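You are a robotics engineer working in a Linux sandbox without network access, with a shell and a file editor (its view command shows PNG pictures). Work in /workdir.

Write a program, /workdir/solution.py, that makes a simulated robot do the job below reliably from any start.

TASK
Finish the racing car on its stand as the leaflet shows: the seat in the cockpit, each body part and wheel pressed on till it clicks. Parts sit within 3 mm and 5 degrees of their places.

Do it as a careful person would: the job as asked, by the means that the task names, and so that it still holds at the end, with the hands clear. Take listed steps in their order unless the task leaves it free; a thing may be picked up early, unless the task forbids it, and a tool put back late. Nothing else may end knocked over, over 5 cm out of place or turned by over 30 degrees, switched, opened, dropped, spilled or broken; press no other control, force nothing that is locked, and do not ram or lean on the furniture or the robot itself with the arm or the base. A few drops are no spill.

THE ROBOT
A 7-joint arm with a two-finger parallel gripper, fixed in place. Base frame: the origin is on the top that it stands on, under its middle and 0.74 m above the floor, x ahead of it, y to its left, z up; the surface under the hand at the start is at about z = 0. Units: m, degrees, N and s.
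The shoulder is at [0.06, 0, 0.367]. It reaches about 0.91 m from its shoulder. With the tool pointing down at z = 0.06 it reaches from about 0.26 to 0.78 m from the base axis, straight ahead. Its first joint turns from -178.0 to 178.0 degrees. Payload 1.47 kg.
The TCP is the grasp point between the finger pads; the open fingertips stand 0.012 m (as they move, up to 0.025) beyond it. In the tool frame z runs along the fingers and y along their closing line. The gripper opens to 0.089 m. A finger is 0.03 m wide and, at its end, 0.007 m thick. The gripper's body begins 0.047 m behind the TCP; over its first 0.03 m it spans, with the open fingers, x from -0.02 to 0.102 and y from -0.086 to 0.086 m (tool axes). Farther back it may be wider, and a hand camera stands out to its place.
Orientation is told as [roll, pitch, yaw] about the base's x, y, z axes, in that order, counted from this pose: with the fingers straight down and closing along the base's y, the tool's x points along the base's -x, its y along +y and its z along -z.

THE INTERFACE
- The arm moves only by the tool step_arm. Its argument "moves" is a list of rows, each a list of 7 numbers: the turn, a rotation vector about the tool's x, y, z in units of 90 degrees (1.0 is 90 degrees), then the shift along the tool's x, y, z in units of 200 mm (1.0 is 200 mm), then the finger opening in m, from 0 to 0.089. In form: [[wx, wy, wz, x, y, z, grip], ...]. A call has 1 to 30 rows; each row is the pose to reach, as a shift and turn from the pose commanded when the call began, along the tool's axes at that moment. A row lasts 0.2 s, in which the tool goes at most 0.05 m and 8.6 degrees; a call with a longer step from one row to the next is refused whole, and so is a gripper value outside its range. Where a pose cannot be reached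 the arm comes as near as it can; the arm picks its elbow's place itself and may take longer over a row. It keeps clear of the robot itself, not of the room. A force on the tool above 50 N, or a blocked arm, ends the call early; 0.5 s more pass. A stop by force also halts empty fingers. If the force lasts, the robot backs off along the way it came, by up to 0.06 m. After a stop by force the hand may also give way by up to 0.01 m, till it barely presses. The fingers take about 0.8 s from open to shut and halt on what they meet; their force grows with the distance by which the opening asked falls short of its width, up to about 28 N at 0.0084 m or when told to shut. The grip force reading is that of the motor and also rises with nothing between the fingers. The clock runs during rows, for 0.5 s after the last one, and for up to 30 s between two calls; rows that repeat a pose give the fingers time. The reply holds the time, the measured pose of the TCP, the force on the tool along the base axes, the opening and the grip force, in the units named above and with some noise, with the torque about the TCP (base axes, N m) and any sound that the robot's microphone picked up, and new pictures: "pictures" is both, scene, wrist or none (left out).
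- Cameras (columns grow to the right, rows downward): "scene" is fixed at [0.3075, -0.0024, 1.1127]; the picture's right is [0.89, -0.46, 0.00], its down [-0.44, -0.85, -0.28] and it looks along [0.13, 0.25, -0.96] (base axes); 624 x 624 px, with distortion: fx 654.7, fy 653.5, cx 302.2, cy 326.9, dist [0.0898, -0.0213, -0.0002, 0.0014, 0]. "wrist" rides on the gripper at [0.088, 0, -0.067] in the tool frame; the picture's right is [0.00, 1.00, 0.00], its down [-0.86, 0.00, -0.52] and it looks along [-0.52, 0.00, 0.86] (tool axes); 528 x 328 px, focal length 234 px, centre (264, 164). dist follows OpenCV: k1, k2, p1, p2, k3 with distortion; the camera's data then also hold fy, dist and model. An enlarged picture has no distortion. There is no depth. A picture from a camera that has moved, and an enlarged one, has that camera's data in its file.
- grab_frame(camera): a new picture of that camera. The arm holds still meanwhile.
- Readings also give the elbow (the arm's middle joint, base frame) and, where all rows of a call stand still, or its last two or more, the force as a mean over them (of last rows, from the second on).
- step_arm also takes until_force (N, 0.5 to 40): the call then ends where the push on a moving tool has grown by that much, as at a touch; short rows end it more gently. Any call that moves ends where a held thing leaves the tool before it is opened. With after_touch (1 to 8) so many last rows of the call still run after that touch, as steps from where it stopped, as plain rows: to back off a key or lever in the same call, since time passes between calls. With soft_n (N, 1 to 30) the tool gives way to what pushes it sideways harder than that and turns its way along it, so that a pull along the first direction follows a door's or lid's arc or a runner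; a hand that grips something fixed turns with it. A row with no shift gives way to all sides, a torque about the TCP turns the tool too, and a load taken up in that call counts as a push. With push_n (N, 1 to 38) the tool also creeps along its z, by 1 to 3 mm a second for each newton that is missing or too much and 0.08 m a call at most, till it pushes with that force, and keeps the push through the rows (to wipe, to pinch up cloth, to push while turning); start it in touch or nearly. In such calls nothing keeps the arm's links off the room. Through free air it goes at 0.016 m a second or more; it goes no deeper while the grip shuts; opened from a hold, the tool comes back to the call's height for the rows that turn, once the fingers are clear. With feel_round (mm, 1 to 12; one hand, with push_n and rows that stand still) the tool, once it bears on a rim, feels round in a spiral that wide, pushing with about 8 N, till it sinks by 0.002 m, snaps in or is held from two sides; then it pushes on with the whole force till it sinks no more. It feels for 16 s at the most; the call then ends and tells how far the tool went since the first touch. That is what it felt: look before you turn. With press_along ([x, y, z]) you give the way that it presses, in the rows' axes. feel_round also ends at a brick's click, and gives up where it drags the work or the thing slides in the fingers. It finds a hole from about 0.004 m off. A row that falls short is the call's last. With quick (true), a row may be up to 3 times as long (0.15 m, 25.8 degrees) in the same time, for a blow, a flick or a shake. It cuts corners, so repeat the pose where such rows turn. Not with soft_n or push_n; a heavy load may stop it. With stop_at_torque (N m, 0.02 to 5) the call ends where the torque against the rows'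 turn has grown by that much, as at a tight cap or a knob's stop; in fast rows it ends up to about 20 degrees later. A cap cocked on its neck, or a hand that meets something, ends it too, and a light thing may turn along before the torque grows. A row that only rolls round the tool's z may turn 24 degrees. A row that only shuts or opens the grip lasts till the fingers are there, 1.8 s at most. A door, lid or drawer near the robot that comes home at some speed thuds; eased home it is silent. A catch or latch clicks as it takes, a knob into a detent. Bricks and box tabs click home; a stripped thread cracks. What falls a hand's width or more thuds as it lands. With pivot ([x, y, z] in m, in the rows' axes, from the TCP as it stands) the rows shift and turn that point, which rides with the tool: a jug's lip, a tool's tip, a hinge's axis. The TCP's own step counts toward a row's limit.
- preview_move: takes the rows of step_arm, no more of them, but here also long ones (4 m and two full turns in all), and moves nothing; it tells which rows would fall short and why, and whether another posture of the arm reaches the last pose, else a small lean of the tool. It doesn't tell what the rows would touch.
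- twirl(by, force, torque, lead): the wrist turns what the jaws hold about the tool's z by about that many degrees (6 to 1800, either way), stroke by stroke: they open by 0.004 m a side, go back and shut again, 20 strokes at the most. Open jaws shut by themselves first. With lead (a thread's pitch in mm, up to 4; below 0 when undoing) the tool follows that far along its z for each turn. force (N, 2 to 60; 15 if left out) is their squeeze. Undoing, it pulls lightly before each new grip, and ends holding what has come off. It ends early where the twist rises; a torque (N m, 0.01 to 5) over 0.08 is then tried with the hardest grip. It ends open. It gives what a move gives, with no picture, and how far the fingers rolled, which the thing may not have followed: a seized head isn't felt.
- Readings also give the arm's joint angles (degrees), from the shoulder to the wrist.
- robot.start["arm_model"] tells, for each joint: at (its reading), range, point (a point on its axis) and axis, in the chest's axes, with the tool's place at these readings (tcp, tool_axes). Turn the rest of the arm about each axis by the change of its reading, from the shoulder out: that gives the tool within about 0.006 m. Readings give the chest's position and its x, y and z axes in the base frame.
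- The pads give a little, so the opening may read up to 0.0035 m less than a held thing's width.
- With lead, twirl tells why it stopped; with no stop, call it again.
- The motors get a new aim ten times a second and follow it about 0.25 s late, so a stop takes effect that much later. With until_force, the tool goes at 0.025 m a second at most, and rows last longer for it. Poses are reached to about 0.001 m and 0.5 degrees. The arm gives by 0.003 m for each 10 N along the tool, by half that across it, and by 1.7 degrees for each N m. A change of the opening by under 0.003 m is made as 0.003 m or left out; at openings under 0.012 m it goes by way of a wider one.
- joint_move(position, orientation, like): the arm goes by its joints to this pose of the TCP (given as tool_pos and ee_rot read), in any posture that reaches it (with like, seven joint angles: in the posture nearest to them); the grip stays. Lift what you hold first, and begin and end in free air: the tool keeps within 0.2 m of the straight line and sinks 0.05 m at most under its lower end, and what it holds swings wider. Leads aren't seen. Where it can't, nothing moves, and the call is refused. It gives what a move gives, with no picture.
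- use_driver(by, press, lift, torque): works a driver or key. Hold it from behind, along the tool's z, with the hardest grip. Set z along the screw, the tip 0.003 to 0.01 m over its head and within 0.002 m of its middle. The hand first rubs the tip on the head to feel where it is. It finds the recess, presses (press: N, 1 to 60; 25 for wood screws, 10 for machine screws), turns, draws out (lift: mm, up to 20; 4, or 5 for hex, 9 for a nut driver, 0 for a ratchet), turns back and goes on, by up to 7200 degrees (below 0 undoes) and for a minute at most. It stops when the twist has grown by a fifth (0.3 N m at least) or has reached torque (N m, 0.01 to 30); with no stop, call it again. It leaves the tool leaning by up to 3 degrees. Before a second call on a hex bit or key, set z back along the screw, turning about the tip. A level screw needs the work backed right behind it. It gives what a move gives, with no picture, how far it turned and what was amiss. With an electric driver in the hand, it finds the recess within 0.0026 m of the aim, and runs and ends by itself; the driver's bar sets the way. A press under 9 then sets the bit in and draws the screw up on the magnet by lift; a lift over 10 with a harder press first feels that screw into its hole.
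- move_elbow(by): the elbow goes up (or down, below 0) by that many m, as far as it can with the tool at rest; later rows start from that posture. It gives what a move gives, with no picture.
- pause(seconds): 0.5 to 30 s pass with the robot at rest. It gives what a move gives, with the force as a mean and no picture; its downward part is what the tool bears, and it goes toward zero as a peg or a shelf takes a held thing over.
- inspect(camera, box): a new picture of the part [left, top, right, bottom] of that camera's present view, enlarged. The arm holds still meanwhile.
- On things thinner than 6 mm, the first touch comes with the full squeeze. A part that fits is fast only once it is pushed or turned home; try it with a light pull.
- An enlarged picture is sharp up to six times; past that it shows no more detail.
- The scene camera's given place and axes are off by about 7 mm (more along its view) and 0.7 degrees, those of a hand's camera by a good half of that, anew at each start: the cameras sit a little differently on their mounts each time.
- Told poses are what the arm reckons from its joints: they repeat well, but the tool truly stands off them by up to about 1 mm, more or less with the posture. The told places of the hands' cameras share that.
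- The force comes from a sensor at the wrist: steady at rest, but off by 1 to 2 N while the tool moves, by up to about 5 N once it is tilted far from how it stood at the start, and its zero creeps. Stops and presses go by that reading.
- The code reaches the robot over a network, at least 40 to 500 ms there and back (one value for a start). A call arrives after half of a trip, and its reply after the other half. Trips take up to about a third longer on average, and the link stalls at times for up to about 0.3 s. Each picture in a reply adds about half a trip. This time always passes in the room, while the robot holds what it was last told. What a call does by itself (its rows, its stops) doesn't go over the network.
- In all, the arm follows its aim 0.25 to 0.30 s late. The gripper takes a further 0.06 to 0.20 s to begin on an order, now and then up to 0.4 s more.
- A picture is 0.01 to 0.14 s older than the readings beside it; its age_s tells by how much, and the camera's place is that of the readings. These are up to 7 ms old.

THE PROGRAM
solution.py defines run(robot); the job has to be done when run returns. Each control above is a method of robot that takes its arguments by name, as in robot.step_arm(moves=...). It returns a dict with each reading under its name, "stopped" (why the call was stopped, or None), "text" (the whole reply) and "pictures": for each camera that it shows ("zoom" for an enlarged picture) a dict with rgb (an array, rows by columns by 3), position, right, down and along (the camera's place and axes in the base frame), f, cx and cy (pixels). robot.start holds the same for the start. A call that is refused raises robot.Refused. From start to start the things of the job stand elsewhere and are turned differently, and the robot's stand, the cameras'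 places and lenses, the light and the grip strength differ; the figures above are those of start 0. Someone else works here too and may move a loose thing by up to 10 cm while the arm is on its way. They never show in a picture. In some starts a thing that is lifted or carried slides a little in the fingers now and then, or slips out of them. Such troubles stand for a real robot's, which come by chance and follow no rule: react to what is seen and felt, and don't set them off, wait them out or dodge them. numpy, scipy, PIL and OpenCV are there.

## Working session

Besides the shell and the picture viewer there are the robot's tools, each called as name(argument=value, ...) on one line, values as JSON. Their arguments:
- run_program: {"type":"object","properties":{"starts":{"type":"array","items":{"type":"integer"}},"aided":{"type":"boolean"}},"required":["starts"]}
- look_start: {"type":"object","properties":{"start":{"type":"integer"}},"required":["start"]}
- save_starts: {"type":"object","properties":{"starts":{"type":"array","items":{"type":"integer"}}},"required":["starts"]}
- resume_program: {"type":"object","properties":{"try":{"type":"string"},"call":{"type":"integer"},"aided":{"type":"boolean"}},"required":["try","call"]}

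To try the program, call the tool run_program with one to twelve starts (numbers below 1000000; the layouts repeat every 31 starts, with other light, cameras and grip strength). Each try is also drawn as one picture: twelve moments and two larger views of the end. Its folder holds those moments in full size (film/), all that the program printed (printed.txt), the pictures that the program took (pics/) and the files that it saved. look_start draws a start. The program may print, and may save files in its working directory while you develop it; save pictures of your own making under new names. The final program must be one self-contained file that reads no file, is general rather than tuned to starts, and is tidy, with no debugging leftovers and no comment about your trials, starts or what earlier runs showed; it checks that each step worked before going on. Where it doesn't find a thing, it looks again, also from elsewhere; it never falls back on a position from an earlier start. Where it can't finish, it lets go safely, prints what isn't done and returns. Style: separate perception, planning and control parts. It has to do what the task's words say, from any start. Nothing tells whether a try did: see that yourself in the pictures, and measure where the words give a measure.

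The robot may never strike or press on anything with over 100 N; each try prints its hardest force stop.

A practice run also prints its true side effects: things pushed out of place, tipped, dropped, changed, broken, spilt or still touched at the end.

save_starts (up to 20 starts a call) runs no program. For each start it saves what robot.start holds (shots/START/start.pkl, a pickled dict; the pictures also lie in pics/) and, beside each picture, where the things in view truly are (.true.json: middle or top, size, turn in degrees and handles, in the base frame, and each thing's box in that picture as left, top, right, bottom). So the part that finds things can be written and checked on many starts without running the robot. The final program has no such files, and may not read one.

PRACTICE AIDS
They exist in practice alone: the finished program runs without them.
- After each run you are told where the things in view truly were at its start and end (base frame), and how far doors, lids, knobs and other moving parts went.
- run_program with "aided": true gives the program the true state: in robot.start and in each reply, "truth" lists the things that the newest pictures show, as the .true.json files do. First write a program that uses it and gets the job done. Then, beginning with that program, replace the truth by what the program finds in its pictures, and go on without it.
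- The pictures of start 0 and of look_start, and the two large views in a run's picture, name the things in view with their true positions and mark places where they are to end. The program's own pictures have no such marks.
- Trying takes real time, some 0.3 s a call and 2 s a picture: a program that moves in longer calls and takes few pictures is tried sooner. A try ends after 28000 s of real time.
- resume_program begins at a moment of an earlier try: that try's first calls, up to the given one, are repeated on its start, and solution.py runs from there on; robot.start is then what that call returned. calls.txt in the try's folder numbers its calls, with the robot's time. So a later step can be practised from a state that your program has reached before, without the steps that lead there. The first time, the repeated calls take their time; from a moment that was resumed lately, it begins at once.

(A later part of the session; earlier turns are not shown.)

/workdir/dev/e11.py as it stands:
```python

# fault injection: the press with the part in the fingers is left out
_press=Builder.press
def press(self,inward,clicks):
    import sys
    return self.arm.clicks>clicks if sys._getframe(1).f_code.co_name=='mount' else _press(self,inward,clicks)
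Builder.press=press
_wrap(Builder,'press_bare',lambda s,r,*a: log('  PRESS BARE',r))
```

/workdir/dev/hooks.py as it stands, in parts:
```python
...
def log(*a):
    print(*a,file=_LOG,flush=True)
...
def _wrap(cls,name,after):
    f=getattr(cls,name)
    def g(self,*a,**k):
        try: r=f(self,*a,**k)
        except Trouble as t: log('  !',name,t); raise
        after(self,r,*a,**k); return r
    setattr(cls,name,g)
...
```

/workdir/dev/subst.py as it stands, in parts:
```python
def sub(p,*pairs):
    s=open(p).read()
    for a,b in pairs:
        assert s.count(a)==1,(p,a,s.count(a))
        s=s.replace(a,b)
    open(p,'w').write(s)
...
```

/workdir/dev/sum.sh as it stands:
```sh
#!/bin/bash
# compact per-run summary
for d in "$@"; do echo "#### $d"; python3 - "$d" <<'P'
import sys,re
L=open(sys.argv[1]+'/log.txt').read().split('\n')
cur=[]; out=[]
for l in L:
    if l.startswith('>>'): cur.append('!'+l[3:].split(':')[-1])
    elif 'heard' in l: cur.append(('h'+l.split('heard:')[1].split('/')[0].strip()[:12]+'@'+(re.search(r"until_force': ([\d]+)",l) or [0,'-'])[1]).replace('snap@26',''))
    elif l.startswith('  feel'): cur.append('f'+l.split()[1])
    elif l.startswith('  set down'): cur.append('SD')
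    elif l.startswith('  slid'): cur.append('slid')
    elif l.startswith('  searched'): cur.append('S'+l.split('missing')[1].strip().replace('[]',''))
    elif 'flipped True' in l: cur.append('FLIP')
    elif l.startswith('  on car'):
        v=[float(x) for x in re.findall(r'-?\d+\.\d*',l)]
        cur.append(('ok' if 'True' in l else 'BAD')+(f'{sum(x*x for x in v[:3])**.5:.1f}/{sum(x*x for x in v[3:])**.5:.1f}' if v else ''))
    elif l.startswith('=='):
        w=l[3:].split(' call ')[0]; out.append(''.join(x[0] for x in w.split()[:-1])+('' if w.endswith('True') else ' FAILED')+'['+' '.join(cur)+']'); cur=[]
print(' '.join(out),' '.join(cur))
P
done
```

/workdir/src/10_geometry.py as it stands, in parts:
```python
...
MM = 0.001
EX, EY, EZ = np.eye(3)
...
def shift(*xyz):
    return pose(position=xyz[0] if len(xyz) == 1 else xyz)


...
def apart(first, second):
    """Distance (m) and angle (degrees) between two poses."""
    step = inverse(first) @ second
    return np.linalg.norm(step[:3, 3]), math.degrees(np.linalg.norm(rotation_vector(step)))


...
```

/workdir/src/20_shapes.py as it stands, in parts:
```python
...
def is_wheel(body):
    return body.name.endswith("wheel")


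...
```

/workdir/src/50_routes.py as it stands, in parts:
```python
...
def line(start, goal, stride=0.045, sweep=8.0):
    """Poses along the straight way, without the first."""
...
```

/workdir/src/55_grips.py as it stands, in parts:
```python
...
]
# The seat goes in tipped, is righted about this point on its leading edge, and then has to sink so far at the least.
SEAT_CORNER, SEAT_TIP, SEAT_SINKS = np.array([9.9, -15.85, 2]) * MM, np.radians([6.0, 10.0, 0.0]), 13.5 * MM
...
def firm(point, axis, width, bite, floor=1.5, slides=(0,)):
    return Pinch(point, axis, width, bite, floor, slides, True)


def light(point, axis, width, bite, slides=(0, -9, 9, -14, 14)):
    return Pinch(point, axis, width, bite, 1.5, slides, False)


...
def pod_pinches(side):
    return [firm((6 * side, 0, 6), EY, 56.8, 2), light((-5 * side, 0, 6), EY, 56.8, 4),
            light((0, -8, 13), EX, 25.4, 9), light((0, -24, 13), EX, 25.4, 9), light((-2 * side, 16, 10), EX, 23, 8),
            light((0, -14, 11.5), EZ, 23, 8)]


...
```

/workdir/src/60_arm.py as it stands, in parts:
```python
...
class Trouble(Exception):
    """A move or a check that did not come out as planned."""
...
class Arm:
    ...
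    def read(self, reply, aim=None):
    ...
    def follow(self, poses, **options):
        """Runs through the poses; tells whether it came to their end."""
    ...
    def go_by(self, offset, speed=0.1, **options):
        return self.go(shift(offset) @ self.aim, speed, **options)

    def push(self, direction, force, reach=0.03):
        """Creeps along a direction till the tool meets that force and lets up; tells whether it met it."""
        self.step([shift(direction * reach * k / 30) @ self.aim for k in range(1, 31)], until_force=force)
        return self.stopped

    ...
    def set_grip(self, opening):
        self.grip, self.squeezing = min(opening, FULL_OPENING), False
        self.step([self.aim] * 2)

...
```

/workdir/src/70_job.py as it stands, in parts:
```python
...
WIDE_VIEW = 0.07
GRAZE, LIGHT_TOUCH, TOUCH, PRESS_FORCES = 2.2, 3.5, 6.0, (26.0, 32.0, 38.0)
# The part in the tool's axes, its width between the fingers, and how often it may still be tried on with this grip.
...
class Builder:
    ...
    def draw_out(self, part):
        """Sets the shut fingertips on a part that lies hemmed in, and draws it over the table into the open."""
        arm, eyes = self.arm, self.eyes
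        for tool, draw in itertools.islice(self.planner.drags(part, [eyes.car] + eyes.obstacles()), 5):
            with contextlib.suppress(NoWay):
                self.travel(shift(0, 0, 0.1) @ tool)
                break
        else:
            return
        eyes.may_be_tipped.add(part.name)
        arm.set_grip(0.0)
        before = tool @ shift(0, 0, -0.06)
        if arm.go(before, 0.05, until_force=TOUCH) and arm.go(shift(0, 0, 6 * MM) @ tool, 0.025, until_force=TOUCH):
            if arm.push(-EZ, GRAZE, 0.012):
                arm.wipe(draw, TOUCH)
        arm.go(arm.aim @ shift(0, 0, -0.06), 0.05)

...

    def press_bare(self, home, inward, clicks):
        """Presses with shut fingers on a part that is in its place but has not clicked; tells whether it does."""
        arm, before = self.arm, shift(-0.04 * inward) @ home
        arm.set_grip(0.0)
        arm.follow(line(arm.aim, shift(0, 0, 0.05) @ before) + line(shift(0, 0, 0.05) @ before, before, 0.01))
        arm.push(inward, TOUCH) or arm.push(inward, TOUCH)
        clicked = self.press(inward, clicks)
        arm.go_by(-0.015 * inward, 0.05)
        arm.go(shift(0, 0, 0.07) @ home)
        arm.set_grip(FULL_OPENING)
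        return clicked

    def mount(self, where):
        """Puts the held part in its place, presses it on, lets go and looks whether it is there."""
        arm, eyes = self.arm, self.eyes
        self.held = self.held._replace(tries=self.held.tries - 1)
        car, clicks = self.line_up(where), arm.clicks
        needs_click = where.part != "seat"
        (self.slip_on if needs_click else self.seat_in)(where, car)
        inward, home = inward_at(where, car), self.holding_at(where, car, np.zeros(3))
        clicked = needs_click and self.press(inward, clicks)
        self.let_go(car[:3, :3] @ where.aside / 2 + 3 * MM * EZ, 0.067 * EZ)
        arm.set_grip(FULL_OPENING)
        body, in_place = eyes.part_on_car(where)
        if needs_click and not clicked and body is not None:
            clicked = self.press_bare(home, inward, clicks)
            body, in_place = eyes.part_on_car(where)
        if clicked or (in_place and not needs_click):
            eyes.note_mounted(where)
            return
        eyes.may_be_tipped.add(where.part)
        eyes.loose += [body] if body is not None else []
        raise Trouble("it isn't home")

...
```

```bash
cd /workdir; python3 - <<'E'
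exec(open('dev/subst.py').read())
sub('src/55_grips.py',('firm((6 * side, 0, 6), EY, 56.8, 2), light((-5 * side, 0, 6), EY, 56.8, 4),','firm((6 * side, 0, 6), EY, 56.8, 4), light((-5 * side, 0, 6), EY, 56.8, 6),'),
('''# The seat goes in tipped,''','''# Fingertips that press on a part without holding it are shut, or else stand this far apart.
PRESSING_GAPS = {"spoiler": 48 * MM}
# The seat goes in tipped,'''))
sub('src/70_job.py',('''    def press_bare(self, home, inward, clicks):
        """Presses with shut fingers on a part that is in its place but has not clicked; tells whether it does."""
''','''    def press_bare(self, where, home, inward, clicks):
        """Presses with the fingertips on a part that is in its place but has not clicked; tells whether it does."""
'''),('''        arm.set_grip(0.0)
        arm.follow(line(arm.aim, shift(0, 0, 0.05) @ before)''','''        arm.set_grip(PRESSING_GAPS.get(where.part, 0.0))
        arm.follow(line(arm.aim, shift(0, 0, 0.05) @ before)'''),
('''        arm.push(inward, TOUCH) or arm.push(inward, TOUCH)
''','''        if not arm.push(inward, TOUCH):
            arm.push(inward, TOUCH)
'''),('self.press_bare(home, inward, clicks)','self.press_bare(where, home, inward, clicks)'))
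E
cd dev; timeout 500 python3 t_plan.py | grep -o -E "^[0-9]+|[a-z ]*pod:[^;]*;|.*(None|FAIL|BLOCK)[^;]*" | tr '\n' ' '; cd ..; dev/build.sh dev/hooks.py dev/e11.py
```

```text
0 1 2  pod:(4,1,0,9,0,0) draw20 stage; 3 4  pod: draw25; 5 6  pod:(0,1,-12,0,0,0); 7  pod:(0,1,-12,0,0,0); 8  pod:(2,-1,0,0,0,0) stage;  pod:(2,-1,-12,0,0,0) stage; 9 10  pod:(2,-1,12,0,0,0) stage;  pod:(4,1,-12,0,0,0) stage; 11 12 13  pod:(2,1,0,0,0,0) stage; 14 15 16  pod:(2,1,0,27,0,0) draw10 stage; 17  pod:(0,1,-12,0,0,0); 18  pod:(4,1,0,0,0,0) stage;  pod:(4,1,0,0,0,0) stage; 19 right side pod: BLOCKER spoiler True 20 21  pod:(0,-1,-12,0,0,0);  pod:(3,-1,0,0,0,0) stage; 22  pod:(2,1,0,0,0,0) stage; 23  pod:(4,1,-24,-9,-9,0) stage; 24  pod:(0,1,-12,0,0,0); 25 26 27  pod:(3,-1,0,0,0,0) stage; 28  pod:(3,-1,-24,9,0,0) stage; 29  pod:(0,-1,-12,0,0,0) stage; 30 
```

run_program(starts=[14,22], aided=true)

```text
start 14: the program ran to its end; ended at 696 s after 484 calls; force stops 0; side effects: none; picture: runs/058_start14/film.png
truly, at the start (base frame, m): racing seat middle [0.407, -0.389, 0.018], turned 3.0 degrees; nose cone middle [0.265, -0.619, 0.009], turned -31.0 degrees; left side pod middle [0.278, -0.436, 0.012], turned 132.0 degrees; right side pod middle [0.446, -0.532, 0.012], turned -73.0 degrees; engine cowl middle [0.224, -0.198, 0.018], turned 105.0 degrees; tail spoiler middle [0.308, -0.522, 0.021], turned 80.0 degrees; yellow-ringed slick tyre middle [0.375, -0.156, 0.024], turned -90.0 degrees; red-ringed slick tyre middle [0.375, -0.08, 0.024], turned -90.0 degrees; yellow-ringed slick tyre middle [0.375, -0.484, 0.024], turned -90.0 degrees; red-ringed slick tyre middle [0.375, -0.56, 0.024], turned -90.0 degrees; car leaflet middle [0.59,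 -0.298, 0.133], turned -90.0 degrees
truly, at the end (base frame, m): racing seat middle [0.3, -0.32, 0.056], turned -90.0 degrees; front aerofoil middle [0.184, -0.32, 0.041], turned -90.0 degrees; nose cone middle [0.226, -0.32, 0.059], turned -90.0 degrees; left side pod middle [0.334, -0.291, 0.046], turned -90.0 degrees; right side pod middle [0.334, -0.348, 0.046], turned -89.0 degrees; engine cowl middle [0.373, -0.32, 0.068], turned -89.0 degrees; tail spoiler middle [0.443, -0.32, 0.071], turned -90.0 degrees; yellow-ringed slick tyre middle [0.233, -0.269, 0.05], turned 0.0 degrees; red-ringed slick tyre middle [0.409, -0.27, 0.05], turned -180.0 degrees; yellow-ringed slick tyre middle [0.233, -0.37, 0.05], turned 0.0 degrees; red-ringed slick tyre middle [0.409, -0.369, 0.05], turned 179.0 degrees; car leaflet middle [0.59, -0.298, 0.133], turned -90.0 degrees
Done: the car is finished

start 22: the program ran to its end; ended at 991 s after 674 calls; force stops 0; side effects: none; picture: runs/058_start22/film.png
truly, at the start (base frame, m): racing seat middle [0.557, 0.213, 0.018], turned 131.0 degrees; front aerofoil middle [0.282, 0.035, 0.008], turned -162.0 degrees; nose cone middle [0.467, 0.139, 0.009], turned -141.0 degrees; left side pod middle [0.051, 0.398, 0.012], turned -86.0 degrees; right side pod middle [0.612, 0.432, 0.012], turned 4.0 degrees; engine cowl middle [0.169, 0.206, 0.018], turned -4.0 degrees; tail spoiler middle [0.673, 0.259, 0.021], turned 156.0 degrees; yellow-ringed slick tyre middle [0.156, 0.325, 0.024], turned 0.0 degrees; red-ringed slick tyre middle [0.08, 0.325, 0.024], turned 0.0 degrees; yellow-ringed slick tyre middle [0.484, 0.325, 0.024], turned 0.0 degrees; red-ringed slick tyre middle [0.56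, 0.325, 0.024], turned 0.0 degrees; car leaflet middle [0.312, 0.508, 0.133], turned 1.0 degrees
truly, at the end (base frame, m): racing seat middle [0.32, 0.25, 0.056], turned -1.0 degrees; front aerofoil middle [0.32, 0.133, 0.041], turned 0.0 degrees; nose cone middle [0.32, 0.175, 0.059], turned 0.0 degrees; left side pod middle [0.292, 0.283, 0.046], turned 0.0 degrees; right side pod middle [0.349, 0.283, 0.046], turned 0.0 degrees; engine cowl middle [0.32, 0.322, 0.068], turned 0.0 degrees; tail spoiler middle [0.32, 0.392, 0.071], turned 0.0 degrees; yellow-ringed slick tyre middle [0.267, 0.183, 0.05], turned 92.0 degrees; red-ringed slick tyre middle [0.08, 0.325, 0.024], turned 0.0 degrees; yellow-ringed slick tyre middle [0.371, 0.183, 0.05], turned 90.0 degrees; red-ringed slick tyre middle [0.56, 0.325, 0.024], turned 0.0 degrees; car leaflet middle [0.312, 0.508, 0.133], turned 1.0 degrees
left front wheel: it isn't home
left front wheel: it doesn't come up freely
left front wheel: it doesn't come up freely
left front wheel: it doesn't come up freely
left front wheel: it doesn't come up freely
left front wheel: it doesn't come up freely
left front wheel: it doesn't come up freely
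left front wheel: it doesn't come up freely
left front wheel: it doesn't come up freely
left front wheel: it doesn't come up freely
left front wheel: it doesn't come up freely
left front wheel: it doesn't come up freely
Not done: left front wheel, right rear wheel, left rear wheel
```

```bash
cd /workdir; dev/sum.sh runs/058_*; sed -n '/== right front wheel/,$p' runs/058_start22/log.txt | grep -v -E "refine|elbow|facing" | head -40 | cut -c1-190
```

```text
#### runs/058_start14
s[S ok0.6/0.1] rsp[ok2.4/1.9 h ok1.5/1.6] lsp[ok2.2/1.2 h ok1.2/1.1] ec[ok1.9/0.2 h ok0.7/1.1] fa[f2 ok1.8/1.2 h ok0.9/1.1] nc[f2 ok2.0/0.8 h ok1.4/0.8] ts[ok1.6/0.2 h ok1.1/0.6] rfw[FLIP ok1.4/0.4 h ok0.7/0.2] lfw[f2 ok1.4/0.0 h ok0.4/0.2] rrw[f2 ok1.8/0.8 h ok0.9/0.0] lrw[FLIP ok1.2/0.3 h ok0.8/0.2] ! the car is finished
#### runs/058_start22
s[S ok0.7/0.1] rsp[slid ok2.2/1.4 h ok1.6/1.2] lsp[SD f2 ok0.9/1.1 h ok0.8/0.9] ec[SD slid ok1.0/2.8 h ok0.3/2.6] fa[SD slid ok1.7/0.6 h ok1.0/0.6] nc[BAD2.5/2.8 h ok1.7/2.7] ts[f2 ok1.5/0.3 h ok1.6/0.2] rfw[FLIP f2 ok1.9/0.5 h ok0.8/0.2] lfw FAILED[ok1.4/0.4 ok1.3/1.1 ! it isn't home ! it doesn't come up freely ! it doesn't come up freely ! it doesn't come up freely ! it doesn't come up freely ! it doesn't come up freely ! it doesn't come up freely ! it doesn't come up freely ! it doesn't come up freely ! it doesn't come up freely ! it doesn't come up freely ! it doesn't come up freely] ! left front wheel, right rear wheel, left rear wheel
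== right front wheel True call 406 t 631.7
  pick front wheel ((0, 1, -12, 0, -3, 0), 0.0558, [0.0, 0.0, 0.0], True)
  travel -> [ 71.41   0.34   0.12 251.56  11.38   3.8 ] j [48.0, 6.0, 19.0, 151.0, 19.0, 30.0, 50.0] call 410
  pick front wheel ((0, 1, -12, 0, -3, 0), 0.0558, [0.0, 0.0, 0.0], True)
   fit#83 load_in front wheel sup 0.80 moved [-0.85 -0.02 -0.16 -0.    0.08  1.08]
  travel -> [ 47.04   0.25   0.07 225.93   8.62   7.95] j [35.0, 8.0, 11.0, 164.0, 22.0, 18.0, 22.0] call 424
   fit#84 load_in front wheel sup 0.90 moved [ 0.15  0.01 -0.17 -0.    0.05  0.02]
   fit#85 load_in front wheel sup 0.90 moved [ 0.09  0.02 -0.15 -0.    0.03  0.02]
   fit#0 car_seen_in car sup 0.98 moved [ 0.54 -0.49 -0.65  0.12 -0.01  0.12]
   call 429 step_arm {'until_force': 6.0} stopped in row 17: FORCE | force: [-2.1, -1.3, -0.6] / gripper_width: 0.0416
  push 6.0 True [263.8 183.4  63.7]
   fit#0 car_seen_in car sup 0.95 moved [ 0.37 -0.81 -0.41  0.07 -0.05  0.15]
   fit#86 part_on_car front wheel sup 0.95 moved [-1.29  0.03 -0.16 -0.12 -0.36 -0.12]
  on car True [ 0.72  0.92 -0.71  0.02  0.41  0.03]
   call 437 step_arm {'until_force': 6.0} stopped in row 18: FORCE | force: [-1.1, -0.6, 0.1] / gripper_width: 0.0
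  push 6.0 True [241.6 183.4  64.1]
   call 438 step_arm {'until_force': 26.0} stopped in row 16: FORCE | force: [-5.3, -1.4, 2.3] / gripper_width: 0.0
  push 26.0 True [242.7 182.3  65.1]
   call 439 step_arm {'until_force': 32.0} stopped in row 17: FORCE | force: [-6.7, -0.4, 3.0] / gripper_width: 0.0
  push 32.0 True [243.3 181.6  65.3]
   call 440 step_arm {'until_force': 38.0} stopped in row 20: FORCE | force: [-7.0, -0.5, 3.4] / gripper_width: 0.0
  push 38.0 True [243.3 180.5  65.3]
  PRESS BARE False
   fit#0 car_seen_in car sup 0.97 moved [ 0.34 -0.62 -0.36  0.07 -0.04  0.15]
   fit#87 part_on_car front wheel sup 0.94 moved [-1.45  0.23 -0.19 -0.05 -0.88 -0.78]
  on car True [ 0.91  0.54 -0.67  0.03  0.92 -0.64]
>> left front wheel: it isn't home
  pick front wheel ((1, 1, 0, 0, -3, 0), 0.0558, [0.0, 0.0, 0.0], True)
  travel -> [ 48.98   0.31   0.14 230.31 -19.16  23.08] j [38.0, 12.0, 20.0, 138.0, -22.0, 59.0, 76.0] call 448
  pick front wheel ((1, 1, 0, 0, -3, 0), 0.0558, [0.0, 0.0, 0.0], True)
   fit#90 load_in front wheel sup 0.87 moved [-1.    0.81 -0.08 -0.    0.07  0.22]
   call 459 step_arm {'until_force': 6.0} stopped in row 2: FORCE | force: [-1.9, -2.1, 0.1] / gripper_width: 0.0416
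   call 460 step_arm {'until_force': 6.0} stopped in row 2: FORCE | force: [-1.8, -1.6, 0.1] / gripper_width: 0.0416
>> left front wheel: it doesn't come up freely
  pick front wheel ((1, 1, 0, 0, 0, 0), 0.0558, [0.0, 0.0, 0.0], True)
  travel -> [ 48.47   0.31   0.14 229.94 -18.96  22.55] j [38.0, 12.0, 20.0, 138.0, -22.0, 59.0, 76.0] call 467
  pick front wheel ((1, 1, 0, 0, 0, 0), 0.0558, [0.0, 0.0, 0.0], True)
   fit#93 load_in front wheel sup 0.84 moved [-0.92  0.72 -0.03 -0.    0.08  0.04]
   call 478 step_arm {'until_force': 6.0} stopped in row 2: FORCE | force: [-0.5, -1.9, -0.1] / gripper_width: 0.0416
   call 479 step_arm {'until_force': 6.0} stopped in row 2: FORCE | force: [-0.3, -2.0, 0.1] / gripper_width: 0.0416
```

```bash
cd /workdir; python3 - <<'E'
exec(open('dev/subst.py').read())
sub('src/70_job.py',('''        clicked = needs_click and self.press(inward, clicks)
''','''        clicked = needs_click and self.press(inward, clicks)
        if not clicked and is_wheel(self.held.load) and arm.go_by(-0.02 * inward, 0.02, until_force=TOUCH):
            raise Trouble("it doesn't click, and comes off again")
'''))
E
cat > dev/e11.py <<'E'

# fault injection: the first presses with a wheel in the fingers are left out
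_press=Builder.press; _skips=Counter()
def press(self,inward,clicks):
    import sys
    k=len(self.eyes.to_do)
    if sys._getframe(1).f_code.co_name=='mount' and k<=4 and _skips[k]<1+k%2:
        _skips[k]+=1; return self.arm.clicks>clicks
    return _press(self,inward,clicks)
Builder.press=press
_wrap(Builder,'press_bare',lambda s,r,*a: log('  PRESS BARE',r))
E
dev/build.sh dev/hooks.py dev/e11.py
```

```text
(no output)
```

run_program(starts=[22,6], aided=true)

```text
start 22: the program ran to its end; ended at 1109 s after 768 calls; force stops 0; side effects: none; picture: runs/059_start22/film.png
truly, at the start (base frame, m): racing seat middle [0.557, 0.213, 0.018], turned 131.0 degrees; front aerofoil middle [0.282, 0.035, 0.008], turned -162.0 degrees; nose cone middle [0.467, 0.139, 0.009], turned -141.0 degrees; left side pod middle [0.051, 0.398, 0.012], turned -86.0 degrees; right side pod middle [0.612, 0.432, 0.012], turned 4.0 degrees; engine cowl middle [0.169, 0.206, 0.018], turned -4.0 degrees; tail spoiler middle [0.673, 0.259, 0.021], turned 156.0 degrees; yellow-ringed slick tyre middle [0.156, 0.325, 0.024], turned 0.0 degrees; red-ringed slick tyre middle [0.08, 0.325, 0.024], turned 0.0 degrees; yellow-ringed slick tyre middle [0.484, 0.325, 0.024], turned 0.0 degrees; red-ringed slick tyre middle [0.56, 0.325, 0.024], turned 0.0 degrees; car leaflet middle [0.312, 0.508, 0.133], turned 1.0 degrees
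truly, at the end (base frame, m): racing seat middle [0.32, 0.25, 0.056], turned 0.0 degrees; front aerofoil middle [0.32, 0.133, 0.041], turned 0.0 degrees; nose cone middle [0.32, 0.175, 0.059], turned 0.0 degrees; left side pod middle [0.292, 0.283, 0.046], turned 0.0 degrees; right side pod middle [0.349, 0.283, 0.046], turned 0.0 degrees; engine cowl middle [0.32, 0.322, 0.068], turned 0.0 degrees; tail spoiler middle [0.32, 0.392, 0.071], turned 0.0 degrees; yellow-ringed slick tyre middle [0.268, 0.183, 0.05], turned 91.0 degrees; red-ringed slick tyre middle [0.08, 0.325, 0.024], turned 0.0 degrees; yellow-ringed slick tyre middle [0.371, 0.183, 0.05], turned 90.0 degrees; red-ringed slick tyre middle [0.56, 0.325, 0.024], turned 0.0 degrees; car leaflet middle [0.312, 0.508, 0.133], turned 1.0 degrees
seat: it has been moved
seat: it slipped out of the fingers
seat: it slipped out of the fingers
right side pod: it has shifted in the fingers
left front wheel: it isn't home
left front wheel: it doesn't come up freely
left front wheel: it doesn't come up freely
left front wheel: it doesn't come up freely
left front wheel: it doesn't come up freely
left front wheel: it doesn't come up freely
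left front wheel: it doesn't come up freely
left front wheel: it doesn't come up freely
left front wheel: it doesn't come up freely
left front wheel: it doesn't come up freely
left front wheel: it doesn't come up freely
left front wheel: it doesn't come up freely
Not done: left front wheel, right rear wheel, left rear wheel

start 6: the program ran to its end; ended at 829 s after 542 calls; force stops 0; side effects: none; picture: runs/059_start6/film.png
truly, at the start (base frame, m): racing seat middle [0.708, 0.329, 0.018], turned 36.0 degrees; front aerofoil middle [0.323, 0.038, 0.008], turned -57.0 degrees; nose cone middle [0.749, 0.204, 0.009], turned 27.0 degrees; left side pod middle [0.256, 0.208, 0.012], turned -88.0 degrees; right side pod middle [0.615, 0.292, 0.012], turned -171.0 degrees; engine cowl middle [0.417, 0.149, 0.018], turned -81.0 degrees; tail spoiler middle [0.518, 0.266, 0.021], turned -62.0 degrees; yellow-ringed slick tyre middle [0.206, 0.375, 0.024], turned 0.0 degrees; red-ringed slick tyre middle [0.13, 0.375, 0.024], turned 0.0 degrees; yellow-ringed slick tyre middle [0.534, 0.375, 0.024], turned 0.0 degrees; red-ringed slick tyre middle [0.61, 0.375, 0.024], turned 0.0 degrees; car leaflet middle [0.364, 0.554, 0.133], turned -3.0 degrees
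truly, at the end (base frame, m): racing seat middle [0.37, 0.3, 0.056], turned 0.0 degrees; front aerofoil middle [0.37, 0.183, 0.041], turned 0.0 degrees; nose cone middle [0.37, 0.225, 0.059], turned 0.0 degrees; left side pod middle [0.342, 0.333, 0.046], turned 0.0 degrees; right side pod middle [0.399, 0.333, 0.046], turned 0.0 degrees; engine cowl middle [0.37, 0.372, 0.068], turned 0.0 degrees; tail spoiler middle [0.37, 0.442, 0.071], turned 0.0 degrees; yellow-ringed slick tyre middle [0.32, 0.233, 0.05], turned -90.0 degrees; red-ringed slick tyre middle [0.321, 0.409, 0.05], turned 90.0 degrees; yellow-ringed slick tyre middle [0.421, 0.233, 0.05], turned -90.0 degrees; red-ringed slick tyre middle [0.42, 0.409, 0.05], turned 96.0 degrees; car leaflet middle [0.364, 0.554, 0.133], turned -3.0 degrees; gear spacer middle [-0.052, 0.285, 0.004], turned 0.0 degrees
nose cone: it slipped out of the fingers
left front wheel: it doesn't click, and comes off again
left front wheel: it doesn't click, and comes off again
right rear wheel: it doesn't click, and comes off again
left rear wheel: it doesn't click, and comes off again
left rear wheel: it doesn't click, and comes off again
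Done: the car is finished
```

```bash
cd /workdir; dev/sum.sh runs/059_*; sed -n '/== tail spoiler/,$p' runs/059_start22/log.txt | grep -v -E "refine|elbow|facing|fit#" | head -42 | cut -c1-190
```

```text
#### runs/059_start22
s[S ! it has been moved S ! it slipped out of the fingers S SD S ! it slipped out of the fingers S ok0.7/0.1] rsp[slid ! it has shifted in the fingers SD f2 h ok1.3/0.6] lsp[SD f2 h ok1.0/0.9] ec[SD slid h ok0.1/2.6] fa[SD h ok0.7/0.2] nc[h ok1.4/2.7] ts[f2 h ok1.6/0.4] rfw[ok2.6/1.7 h ok0.9/0.2] lfw FAILED[ok1.3/0.5 ok2.0/1.4 ! it isn't home ! it doesn't come up freely ! it doesn't come up freely ! it doesn't come up freely ! it doesn't come up freely ! it doesn't come up freely ! it doesn't come up freely ! it doesn't come up freely ! it doesn't come up freely ! it doesn't come up freely ! it doesn't come up freely ! it doesn't come up freely] ! left front wheel, right rear wheel, left rear wheel
#### runs/059_start6
s[S SD ok0.5/0.1] rsp[f2 h ok0.9/0.4] lsp[h ok1.0/0.5] ec[slid f2 h ok0.3/1.6] fa[h ok0.4/0.8] nc[! it slipped out of the fingers S h ok1.2/3.7] ts[h ok0.2/0.5] rfw[FLIP ok1.7/1.5 h ok0.3/0.1] lfw[f2 ! it doesn't click, and comes off again ! it doesn't click, and comes off again SD f2 h ok0.8/0.2] rrw[! it doesn't click, and comes off again h ok0.3/0.0] lrw[FLIP f2 ! it doesn't click, and comes off again f2 ! it doesn't click, and comes off again SD f2 h ok0.3/0.2] ! the car is finished
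== tail spoiler True call 439 t 666.1
  pick front wheel ((0, -1, 0, 0, 0, 0), 0.0558, [0.0, 0.0, 0.0], True)
  travel -> [ 37.37   0.54   0.12 217.16   0.    -0.  ] j [38.0, 30.0, -1.0, 112.0, 1.0, 37.0, 37.0] call 442
  pick front wheel ((0, -1, 0, 0, 0, 0), 0.0558, [0.0, 0.0, 0.0], True)
  travel -> [ 27.66   0.4    0.06 207.84   0.36   0.63] j [28.0, 21.0, -0.0, 143.0, 2.0, 17.0, 26.0] call 456
   call 461 step_arm {'until_force': 6.0} stopped in row 18: FORCE | force: [2.2, -0.7, 0.0] / gripper_width: 0.0416
  push 6.0 True [377.2 183.   64.5]
   call 462 step_arm {'until_force': 6.0} stopped in row 2: FORCE | force: [1.7, -1.7, 2.4] / gripper_width: 0.0416
  on car True [ 2.49 -0.19 -0.78 -0.03  1.57  0.51]
   call 471 step_arm {'until_force': 6.0} stopped in row 25: FORCE | force: [1.1, -0.7, -0.3] / gripper_width: 0.0
  push 6.0 True [397.1 183.5  64.6]
   call 472 step_arm {'until_force': 26.0} stopped in row 19: FORCE | force: [2.7, -0.1, 0.0] / gripper_width: 0.0 / heard: snap
  push 26.0 True [395.9 183.1  65. ]
  PRESS BARE True
  on car True [ 0.73 -0.1  -0.55 -0.02  0.2  -0.05]
== right front wheel True call 476 t 722.2
  pick front wheel ((0, 1, -12, 0, -3, 0), 0.0558, [0.0, 0.0, 0.0], True)
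  travel -> [ 71.46   0.34   0.12 251.69  11.39   3.77] j [48.0, 6.0, 19.0, 151.0, 19.0, 30.0, 50.0] call 480
  pick front wheel ((0, 1, -12, 0, -3, 0), 0.0558, [0.0, 0.0, 0.0], True)
  travel -> [ 46.87   0.25   0.07 226.08   8.22   7.62] j [35.0, 8.0, 10.0, 164.0, 21.0, 17.0, 24.0] call 494
   call 499 step_arm {'until_force': 6.0} stopped in row 15: FORCE | force: [-1.5, -1.3, -0.7] / gripper_width: 0.0416
  push 6.0 True [264.8 183.2  63.6]
   call 500 step_arm {'until_force': 6.0} stopped in row 2: FORCE | force: [-1.1, -2.9, -0.4] / gripper_width: 0.0416
  on car True [ 0.77  0.79 -0.72  0.02  0.47  0.04]
   call 509 step_arm {'until_force': 6.0} stopped in row 18: FORCE | force: [-1.2, -0.5, 0.2] / gripper_width: 0.0
  push 6.0 True [241.5 182.6  63.8]
   call 510 step_arm {'until_force': 26.0} stopped in row 15: FORCE | force: [-5.5, -1.0, 2.1] / gripper_width: 0.0
  push 26.0 True [242.4 181.3  64.2]
   call 511 step_arm {'until_force': 32.0} stopped in row 17: FORCE | force: [-6.7, -0.4, 3.1] / gripper_width: 0.0
  push 32.0 True [243.2 180.5  64.3]
   call 512 step_arm {'until_force': 38.0} stopped in row 21: FORCE | force: [-5.7, 0.6, 0.9] / gripper_width: 0.0
  push 38.0 True [243.4 178.2  64.8]
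  PRESS BARE False
  on car True [ 1.7   0.62 -0.77  0.02  1.35 -0.15]
>> left front wheel: it isn't home
  pick front wheel ((1, 1, 0, 0, 0, 0), 0.0558, [0.0, 0.0, 0.0], True)
  travel -> [ 48.69   0.31   0.14 229.83 -19.35  22.92] j [39.0, 12.0, 19.0, 138.0, -22.0, 59.0, 76.0] call 520
  pick front wheel ((1, 1, 0, 0, 0, 0), 0.0558, [0.0, 0.0, 0.0], True)
   call 531 step_arm {'until_force': 6.0} stopped in row 2: FORCE | force: [-0.8, -1.9, -0.3] / gripper_width: 0.0416
   call 532 step_arm {'until_force': 6.0} stopped in row 2: FORCE | force: [-0.4, -1.7, -0.3] / gripper_width: 0.0416
>> left front wheel: it doesn't come up freely
  pick front wheel ((1, -1, 0, 0, 3, 0), 0.0558, [0.0, 0.0, 0.0], True)
```

```bash
cd /workdir; python3 - <<'E'
exec(open('dev/subst.py').read())
sub('src/70_job.py',('arm.go_by(-0.02 * inward, 0.02, until_force=TOUCH):\n            raise Trouble("it doesn\'t click','arm.go_by(-0.02 * inward, 0.02, until_force=TUG):\n            raise Trouble("it doesn\'t click'),
('GRAZE, LIGHT_TOUCH, TOUCH, PRESS_FORCES = 2.2, 3.5, 6.0, (26.0, 32.0, 38.0)','GRAZE, LIGHT_TOUCH, TOUCH, TUG, PRESS_FORCES = 2.2, 3.5, 6.0, 15.0, (26.0, 32.0, 38.0)'))
E
sed -i 's/^SEED,FLIP,RATE,LATE=.*/SEED,FLIP,RATE,LATE=2,False,1.0,0.1/' dev/e6.py; cp -r src dev/src_v6a; dev/build.sh dev/hooks.py dev/e6.py
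```

```text
(no output)
```

run_program(starts=[4,9,16,28], aided=true)

```text
start 4: the program ran to its end; ended at 1783 s after 1008 calls; force stops 0; side effects: none; picture: runs/060_start4/film.png
truly, at the start (base frame, m): racing seat middle [0.75, 0.161, 0.018], turned -43.0 degrees; front aerofoil middle [0.324, 0.205, 0.008], turned 60.0 degrees; nose cone middle [0.654, -0.007, 0.009], turned 24.0 degrees; left side pod middle [0.421, 0.171, 0.012], turned 125.0 degrees; right side pod middle [0.56, 0.147, 0.012], turned 89.0 degrees; engine cowl middle [0.498, 0.38, 0.018], turned 152.0 degrees; tail spoiler middle [0.659, 0.303, 0.021], turned 148.0 degrees; yellow-ringed slick tyre middle [0.256, 0.375, 0.024], turned 0.0 degrees; red-ringed slick tyre middle [0.18, 0.375, 0.024], turned 0.0 degrees; yellow-ringed slick tyre middle [0.584, 0.375, 0.024], turned 0.0 degrees; red-ringed slick tyre middle [0.66, 0.375, 0.024], turned 0.0 degrees
truly, at the end (base frame, m): racing seat middle [0.42, 0.3, 0.056], turned 0.0 degrees; front aerofoil middle [0.42, 0.184, 0.041], turned -1.0 degrees; nose cone middle [0.42, 0.226, 0.059], turned -1.0 degrees; left side pod middle [0.392, 0.333, 0.046], turned 0.0 degrees; right side pod middle [0.448, 0.333, 0.046], turned 1.0 degrees; engine cowl middle [0.42, 0.372, 0.068], turned 0.0 degrees; tail spoiler middle [0.42, 0.443, 0.071], turned 0.0 degrees; yellow-ringed slick tyre middle [0.369, 0.233, 0.05], turned -90.0 degrees; red-ringed slick tyre middle [0.37, 0.409, 0.05], turned -90.0 degrees; yellow-ringed slick tyre middle [0.471, 0.233, 0.05], turned 90.0 degrees; red-ringed slick tyre middle [0.47, 0.409, 0.05], turned 90.0 degrees; car leaflet middle [0.327, 0.575, 0.133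], turned 1.0 degrees; gear spacer middle [-0.002, 0.285, 0.004], turned 0.0 degrees
seat: INJECTED
seat: it has been moved
right side pod: INJECTED
left side pod: INJECTED
engine cowl: INJECTED
front aerofoil: INJECTED
nose cone: INJECTED
tail spoiler: INJECTED
right front wheel: INJECTED
left front wheel: INJECTED
right rear wheel: INJECTED
left rear wheel: INJECTED

start 9: the program ran to its end; ended at 1994 s after 1249 calls; force stops 0; side effects: none; picture: runs/060_start9/film.png
truly, at the start (base frame, m): racing seat middle [0.762, 0.185, 0.018], turned -89.0 degrees; front aerofoil middle [0.283, 0.231, 0.008], turned -20.0 degrees; nose cone middle [0.515, 0.368, 0.009], turned 31.0 degrees; left side pod middle [0.303, 0.351, 0.012], turned 177.0 degrees; right side pod middle [0.634, 0.173, 0.012], turned 143.0 degrees; engine cowl middle [0.511, 0.209, 0.018], turned 65.0 degrees; tail spoiler middle [0.695, 0.269, 0.021], turned -99.0 degrees; yellow-ringed slick tyre middle [0.256, 0.375, 0.024], turned 0.0 degrees; red-ringed slick tyre middle [0.18, 0.375, 0.024], turned 0.0 degrees; yellow-ringed slick tyre middle [0.584, 0.375, 0.024], turned 0.0 degrees; red-ringed slick tyre middle [0.66, 0.375, 0.024], turned 0.0 degrees; car leaflet middle [0.417, 0.553, 0.133], turned 4.0 degrees
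truly, at the end (base frame, m): racing seat middle [0.42, 0.3, 0.056], turned 0.0 degrees; front aerofoil middle [0.42, 0.183, 0.041], turned 0.0 degrees; nose cone middle [0.42, 0.225, 0.059], turned 0.0 degrees; left side pod middle [0.392, 0.333, 0.046], turned 0.0 degrees; right side pod middle [0.449, 0.333, 0.046], turned 0.0 degrees; engine cowl middle [0.42, 0.372, 0.068], turned 0.0 degrees; tail spoiler middle [0.42, 0.442, 0.071], turned 0.0 degrees; yellow-ringed slick tyre middle [0.37, 0.233, 0.05], turned 90.0 degrees; red-ringed slick tyre middle [0.371, 0.409, 0.05], turned -90.0 degrees; yellow-ringed slick tyre middle [0.471, 0.233, 0.05], turned -90.0 degrees; red-ringed slick tyre middle [0.47, 0.409, 0.05], turned 90.0 degrees; car leaflet middle [0.417, 0.553, 0.133], turned 4.0 degrees
seat: INJECTED
right side pod: INJECTED
left side pod: INJECTED
left side pod: it slipped out of the fingers
engine cowl: INJECTED
engine cowl: it slipped out of the fingers
front aerofoil: INJECTED
nose cone: INJECTED
nose cone: no grip is to be had
tail spoiler: INJECTED
right front wheel: INJECTED
left front wheel: INJECTED
left front wheel: it slipped out of the fingers
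left front wheel: it slipped out of the fingers
right rear wheel: INJECTED
left rear wheel: INJECTED

start 16: the program ran to its end; ended at 1419 s after 825 calls; force stops 0; side effects: none; picture: runs/060_start16/film.png
truly, at the start (base frame, m): racing seat middle [0.675, 0.24, 0.018], turned 26.0 degrees; front aerofoil middle [0.071, 0.395, 0.008], turned -126.0 degrees; nose cone middle [0.258, 0.089, 0.009], turned 130.0 degrees; left side pod middle [0.387, 0.15, 0.012], turned -119.0 degrees; right side pod middle [0.695, 0.063, 0.012], turned -167.0 degrees; engine cowl middle [0.498, 0.02, 0.018], turned 75.0 degrees; tail spoiler middle [0.572, 0.205, 0.021], turned 116.0 degrees; yellow-ringed slick tyre middle [0.256, 0.325, 0.024], turned 0.0 degrees; red-ringed slick tyre middle [0.18, 0.325, 0.024], turned 0.0 degrees; yellow-ringed slick tyre middle [0.584, 0.325, 0.024], turned 0.0 degrees; red-ringed slick tyre middle [0.66, 0.325, 0.024], turned 0.0 degrees
truly, at the end (base frame, m): racing seat middle [0.42, 0.25, 0.056], turned 0.0 degrees; front aerofoil middle [0.42, 0.133, 0.041], turned 0.0 degrees; nose cone middle [0.42, 0.175, 0.059], turned 0.0 degrees; left side pod middle [0.392, 0.283, 0.046], turned 0.0 degrees; right side pod middle [0.449, 0.283, 0.046], turned 0.0 degrees; engine cowl middle [0.42, 0.322, 0.068], turned 0.0 degrees; tail spoiler middle [0.42, 0.392, 0.071], turned 0.0 degrees; yellow-ringed slick tyre middle [0.37, 0.183, 0.05], turned 90.0 degrees; red-ringed slick tyre middle [0.371, 0.359, 0.05], turned -90.0 degrees; yellow-ringed slick tyre middle [0.471, 0.183, 0.05], turned 90.0 degrees; red-ringed slick tyre middle [0.47, 0.359, 0.05], turned -90.0 degrees; car leaflet middle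 [0.486, 0.523, 0.133], turned 4.0 degrees
seat: INJECTED
right side pod: INJECTED
left side pod: INJECTED
engine cowl: INJECTED
front aerofoil: INJECTED
nose cone: INJECTED
tail spoiler: INJECTED
right front wheel: INJECTED
left front wheel: INJECTED
right rear wheel: the arm was stopped on its way
right rear wheel: INJECTED
left rear wheel: INJECTED

start 28: the program ran to its end; ended at 1508 s after 983 calls; force stops 0; side effects: none; picture: runs/060_start28/film.png
truly, at the start (base frame, m): racing seat middle [0.493, -0.136, 0.018], turned 11.0 degrees; front aerofoil middle [0.27, -0.083, 0.008], turned -129.0 degrees; nose cone middle [0.3, -0.387, 0.009], turned -17.0 degrees; left side pod middle [0.188, -0.065, 0.012], turned 151.0 degrees; right side pod middle [0.538, -0.386, 0.012], turned 35.0 degrees; engine cowl middle [0.511, -0.247, 0.018], turned -177.0 degrees; tail spoiler middle [0.486, -0.424, 0.021], turned 146.0 degrees; yellow-ringed slick tyre middle [0.34, 0.049, 0.024], turned -45.0 degrees; red-ringed slick tyre middle [0.287, 0.102, 0.024], turned -45.0 degrees; yellow-ringed slick tyre middle [0.572, -0.183, 0.024], turned -45.0 degrees; red-ringed slick tyre middle [0.626, -0.237, 0.024], turned -45.0 degrees; car leaflet middle [0.663, -0.001, 0.133], turned -45.0 degrees
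truly, at the end (base frame, m): racing seat middle [0.403, -0.12, 0.056], turned -45.0 degrees; front aerofoil middle [0.321, -0.203, 0.041], turned -44.0 degrees; nose cone middle [0.35, -0.173, 0.059], turned -45.0 degrees; left side pod middle [0.407, -0.076, 0.046], turned -45.0 degrees; right side pod middle [0.447, -0.117, 0.046], turned -44.0 degrees; engine cowl middle [0.454, -0.069, 0.068], turned -45.0 degrees; tail spoiler middle [0.504, -0.019, 0.071], turned -45.0 degrees; yellow-ringed slick tyre middle [0.32, -0.132, 0.05], turned -135.0 degrees; red-ringed slick tyre middle [0.445, -0.008, 0.05], turned -135.0 degrees; yellow-ringed slick tyre middle [0.391, -0.203, 0.05], turned -135.0 degrees; red-ringed slick tyre middle [0.515, -0.078, 0.05], turned 46.0 degrees; car leaflet middle [0.663, -0.001, 0.133], turned -45.0 degrees
seat: INJECTED
right side pod: INJECTED
left side pod: INJECTED
engine cowl: INJECTED
front aerofoil: INJECTED
nose cone: INJECTED
tail spoiler: INJECTED
right front wheel: INJECTED
left front wheel: INJECTED
right rear wheel: INJECTED
left rear wheel: INJECTED
```

```bash
cd /workdir; ls; ls src dev | head -100; cat dev/build.sh; wc -l src/*
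```

```text
dev
pics
runs
shots
solution.py
src
start0
v
dev:
base.py
build.sh
cal0.py
cal17.npy
cal25.npy
chassis.pkl
cowl.pkl
e1.py
e10.py
e11.py
e2.py
e3.py
e4.py
e5.py
e6.py
e7.py
e8.py
e9.py
e_common.py
exp_head.py
exp_survey.py
fit_chassis.py
fit_more.py
fit_parts.py
fits.py
foil.pkl
hooks.py
layouts.py
lib.py
m2.py
mont.py
nose.pkl
overlay_scene.py
pod.pkl
rtyre.pkl
seat.pkl
seg.sh
spoiler.pkl
src_v1
src_v2
src_v3
src_v4
src_v5a
src_v5b
src_v5c
src_v6a
subst.py
sum.sh
t1.py
t2.py
t_chassis.py
t_drag.py
t_false.py
t_mc.py
t_multi.py
t_parts.py
t_plan.py
t_rec.py
t_rec1.py
t_rest.py
t_route.py
t_seat.py
t_seat2.py
t_shares.py
t_tint.py
t_tipped.py
t_white.py
t_why.py
t_why2.py
t_why3.py
t_why4.py
t_why5.py
t_zone.py
tints.py
ytyre.pkl

src:
10_geometry.py
20_shapes.py
30_edges.py
40_search.py
45_lookout.py
50_routes.py
55_grips.py
60_arm.py
70_job.py
#!/bin/bash
cd /workdir; cat src/*.py "$@" > solution.py; python3 -m py_compile solution.py && rm -rf __pycache__
   187 src/10_geometry.py
   206 src/20_shapes.py
   210 src/30_edges.py
   254 src/40_search.py
   203 src/45_lookout.py
   152 src/50_routes.py
   359 src/55_grips.py
   136 src/60_arm.py
   466 src/70_job.py
  2173 total
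```

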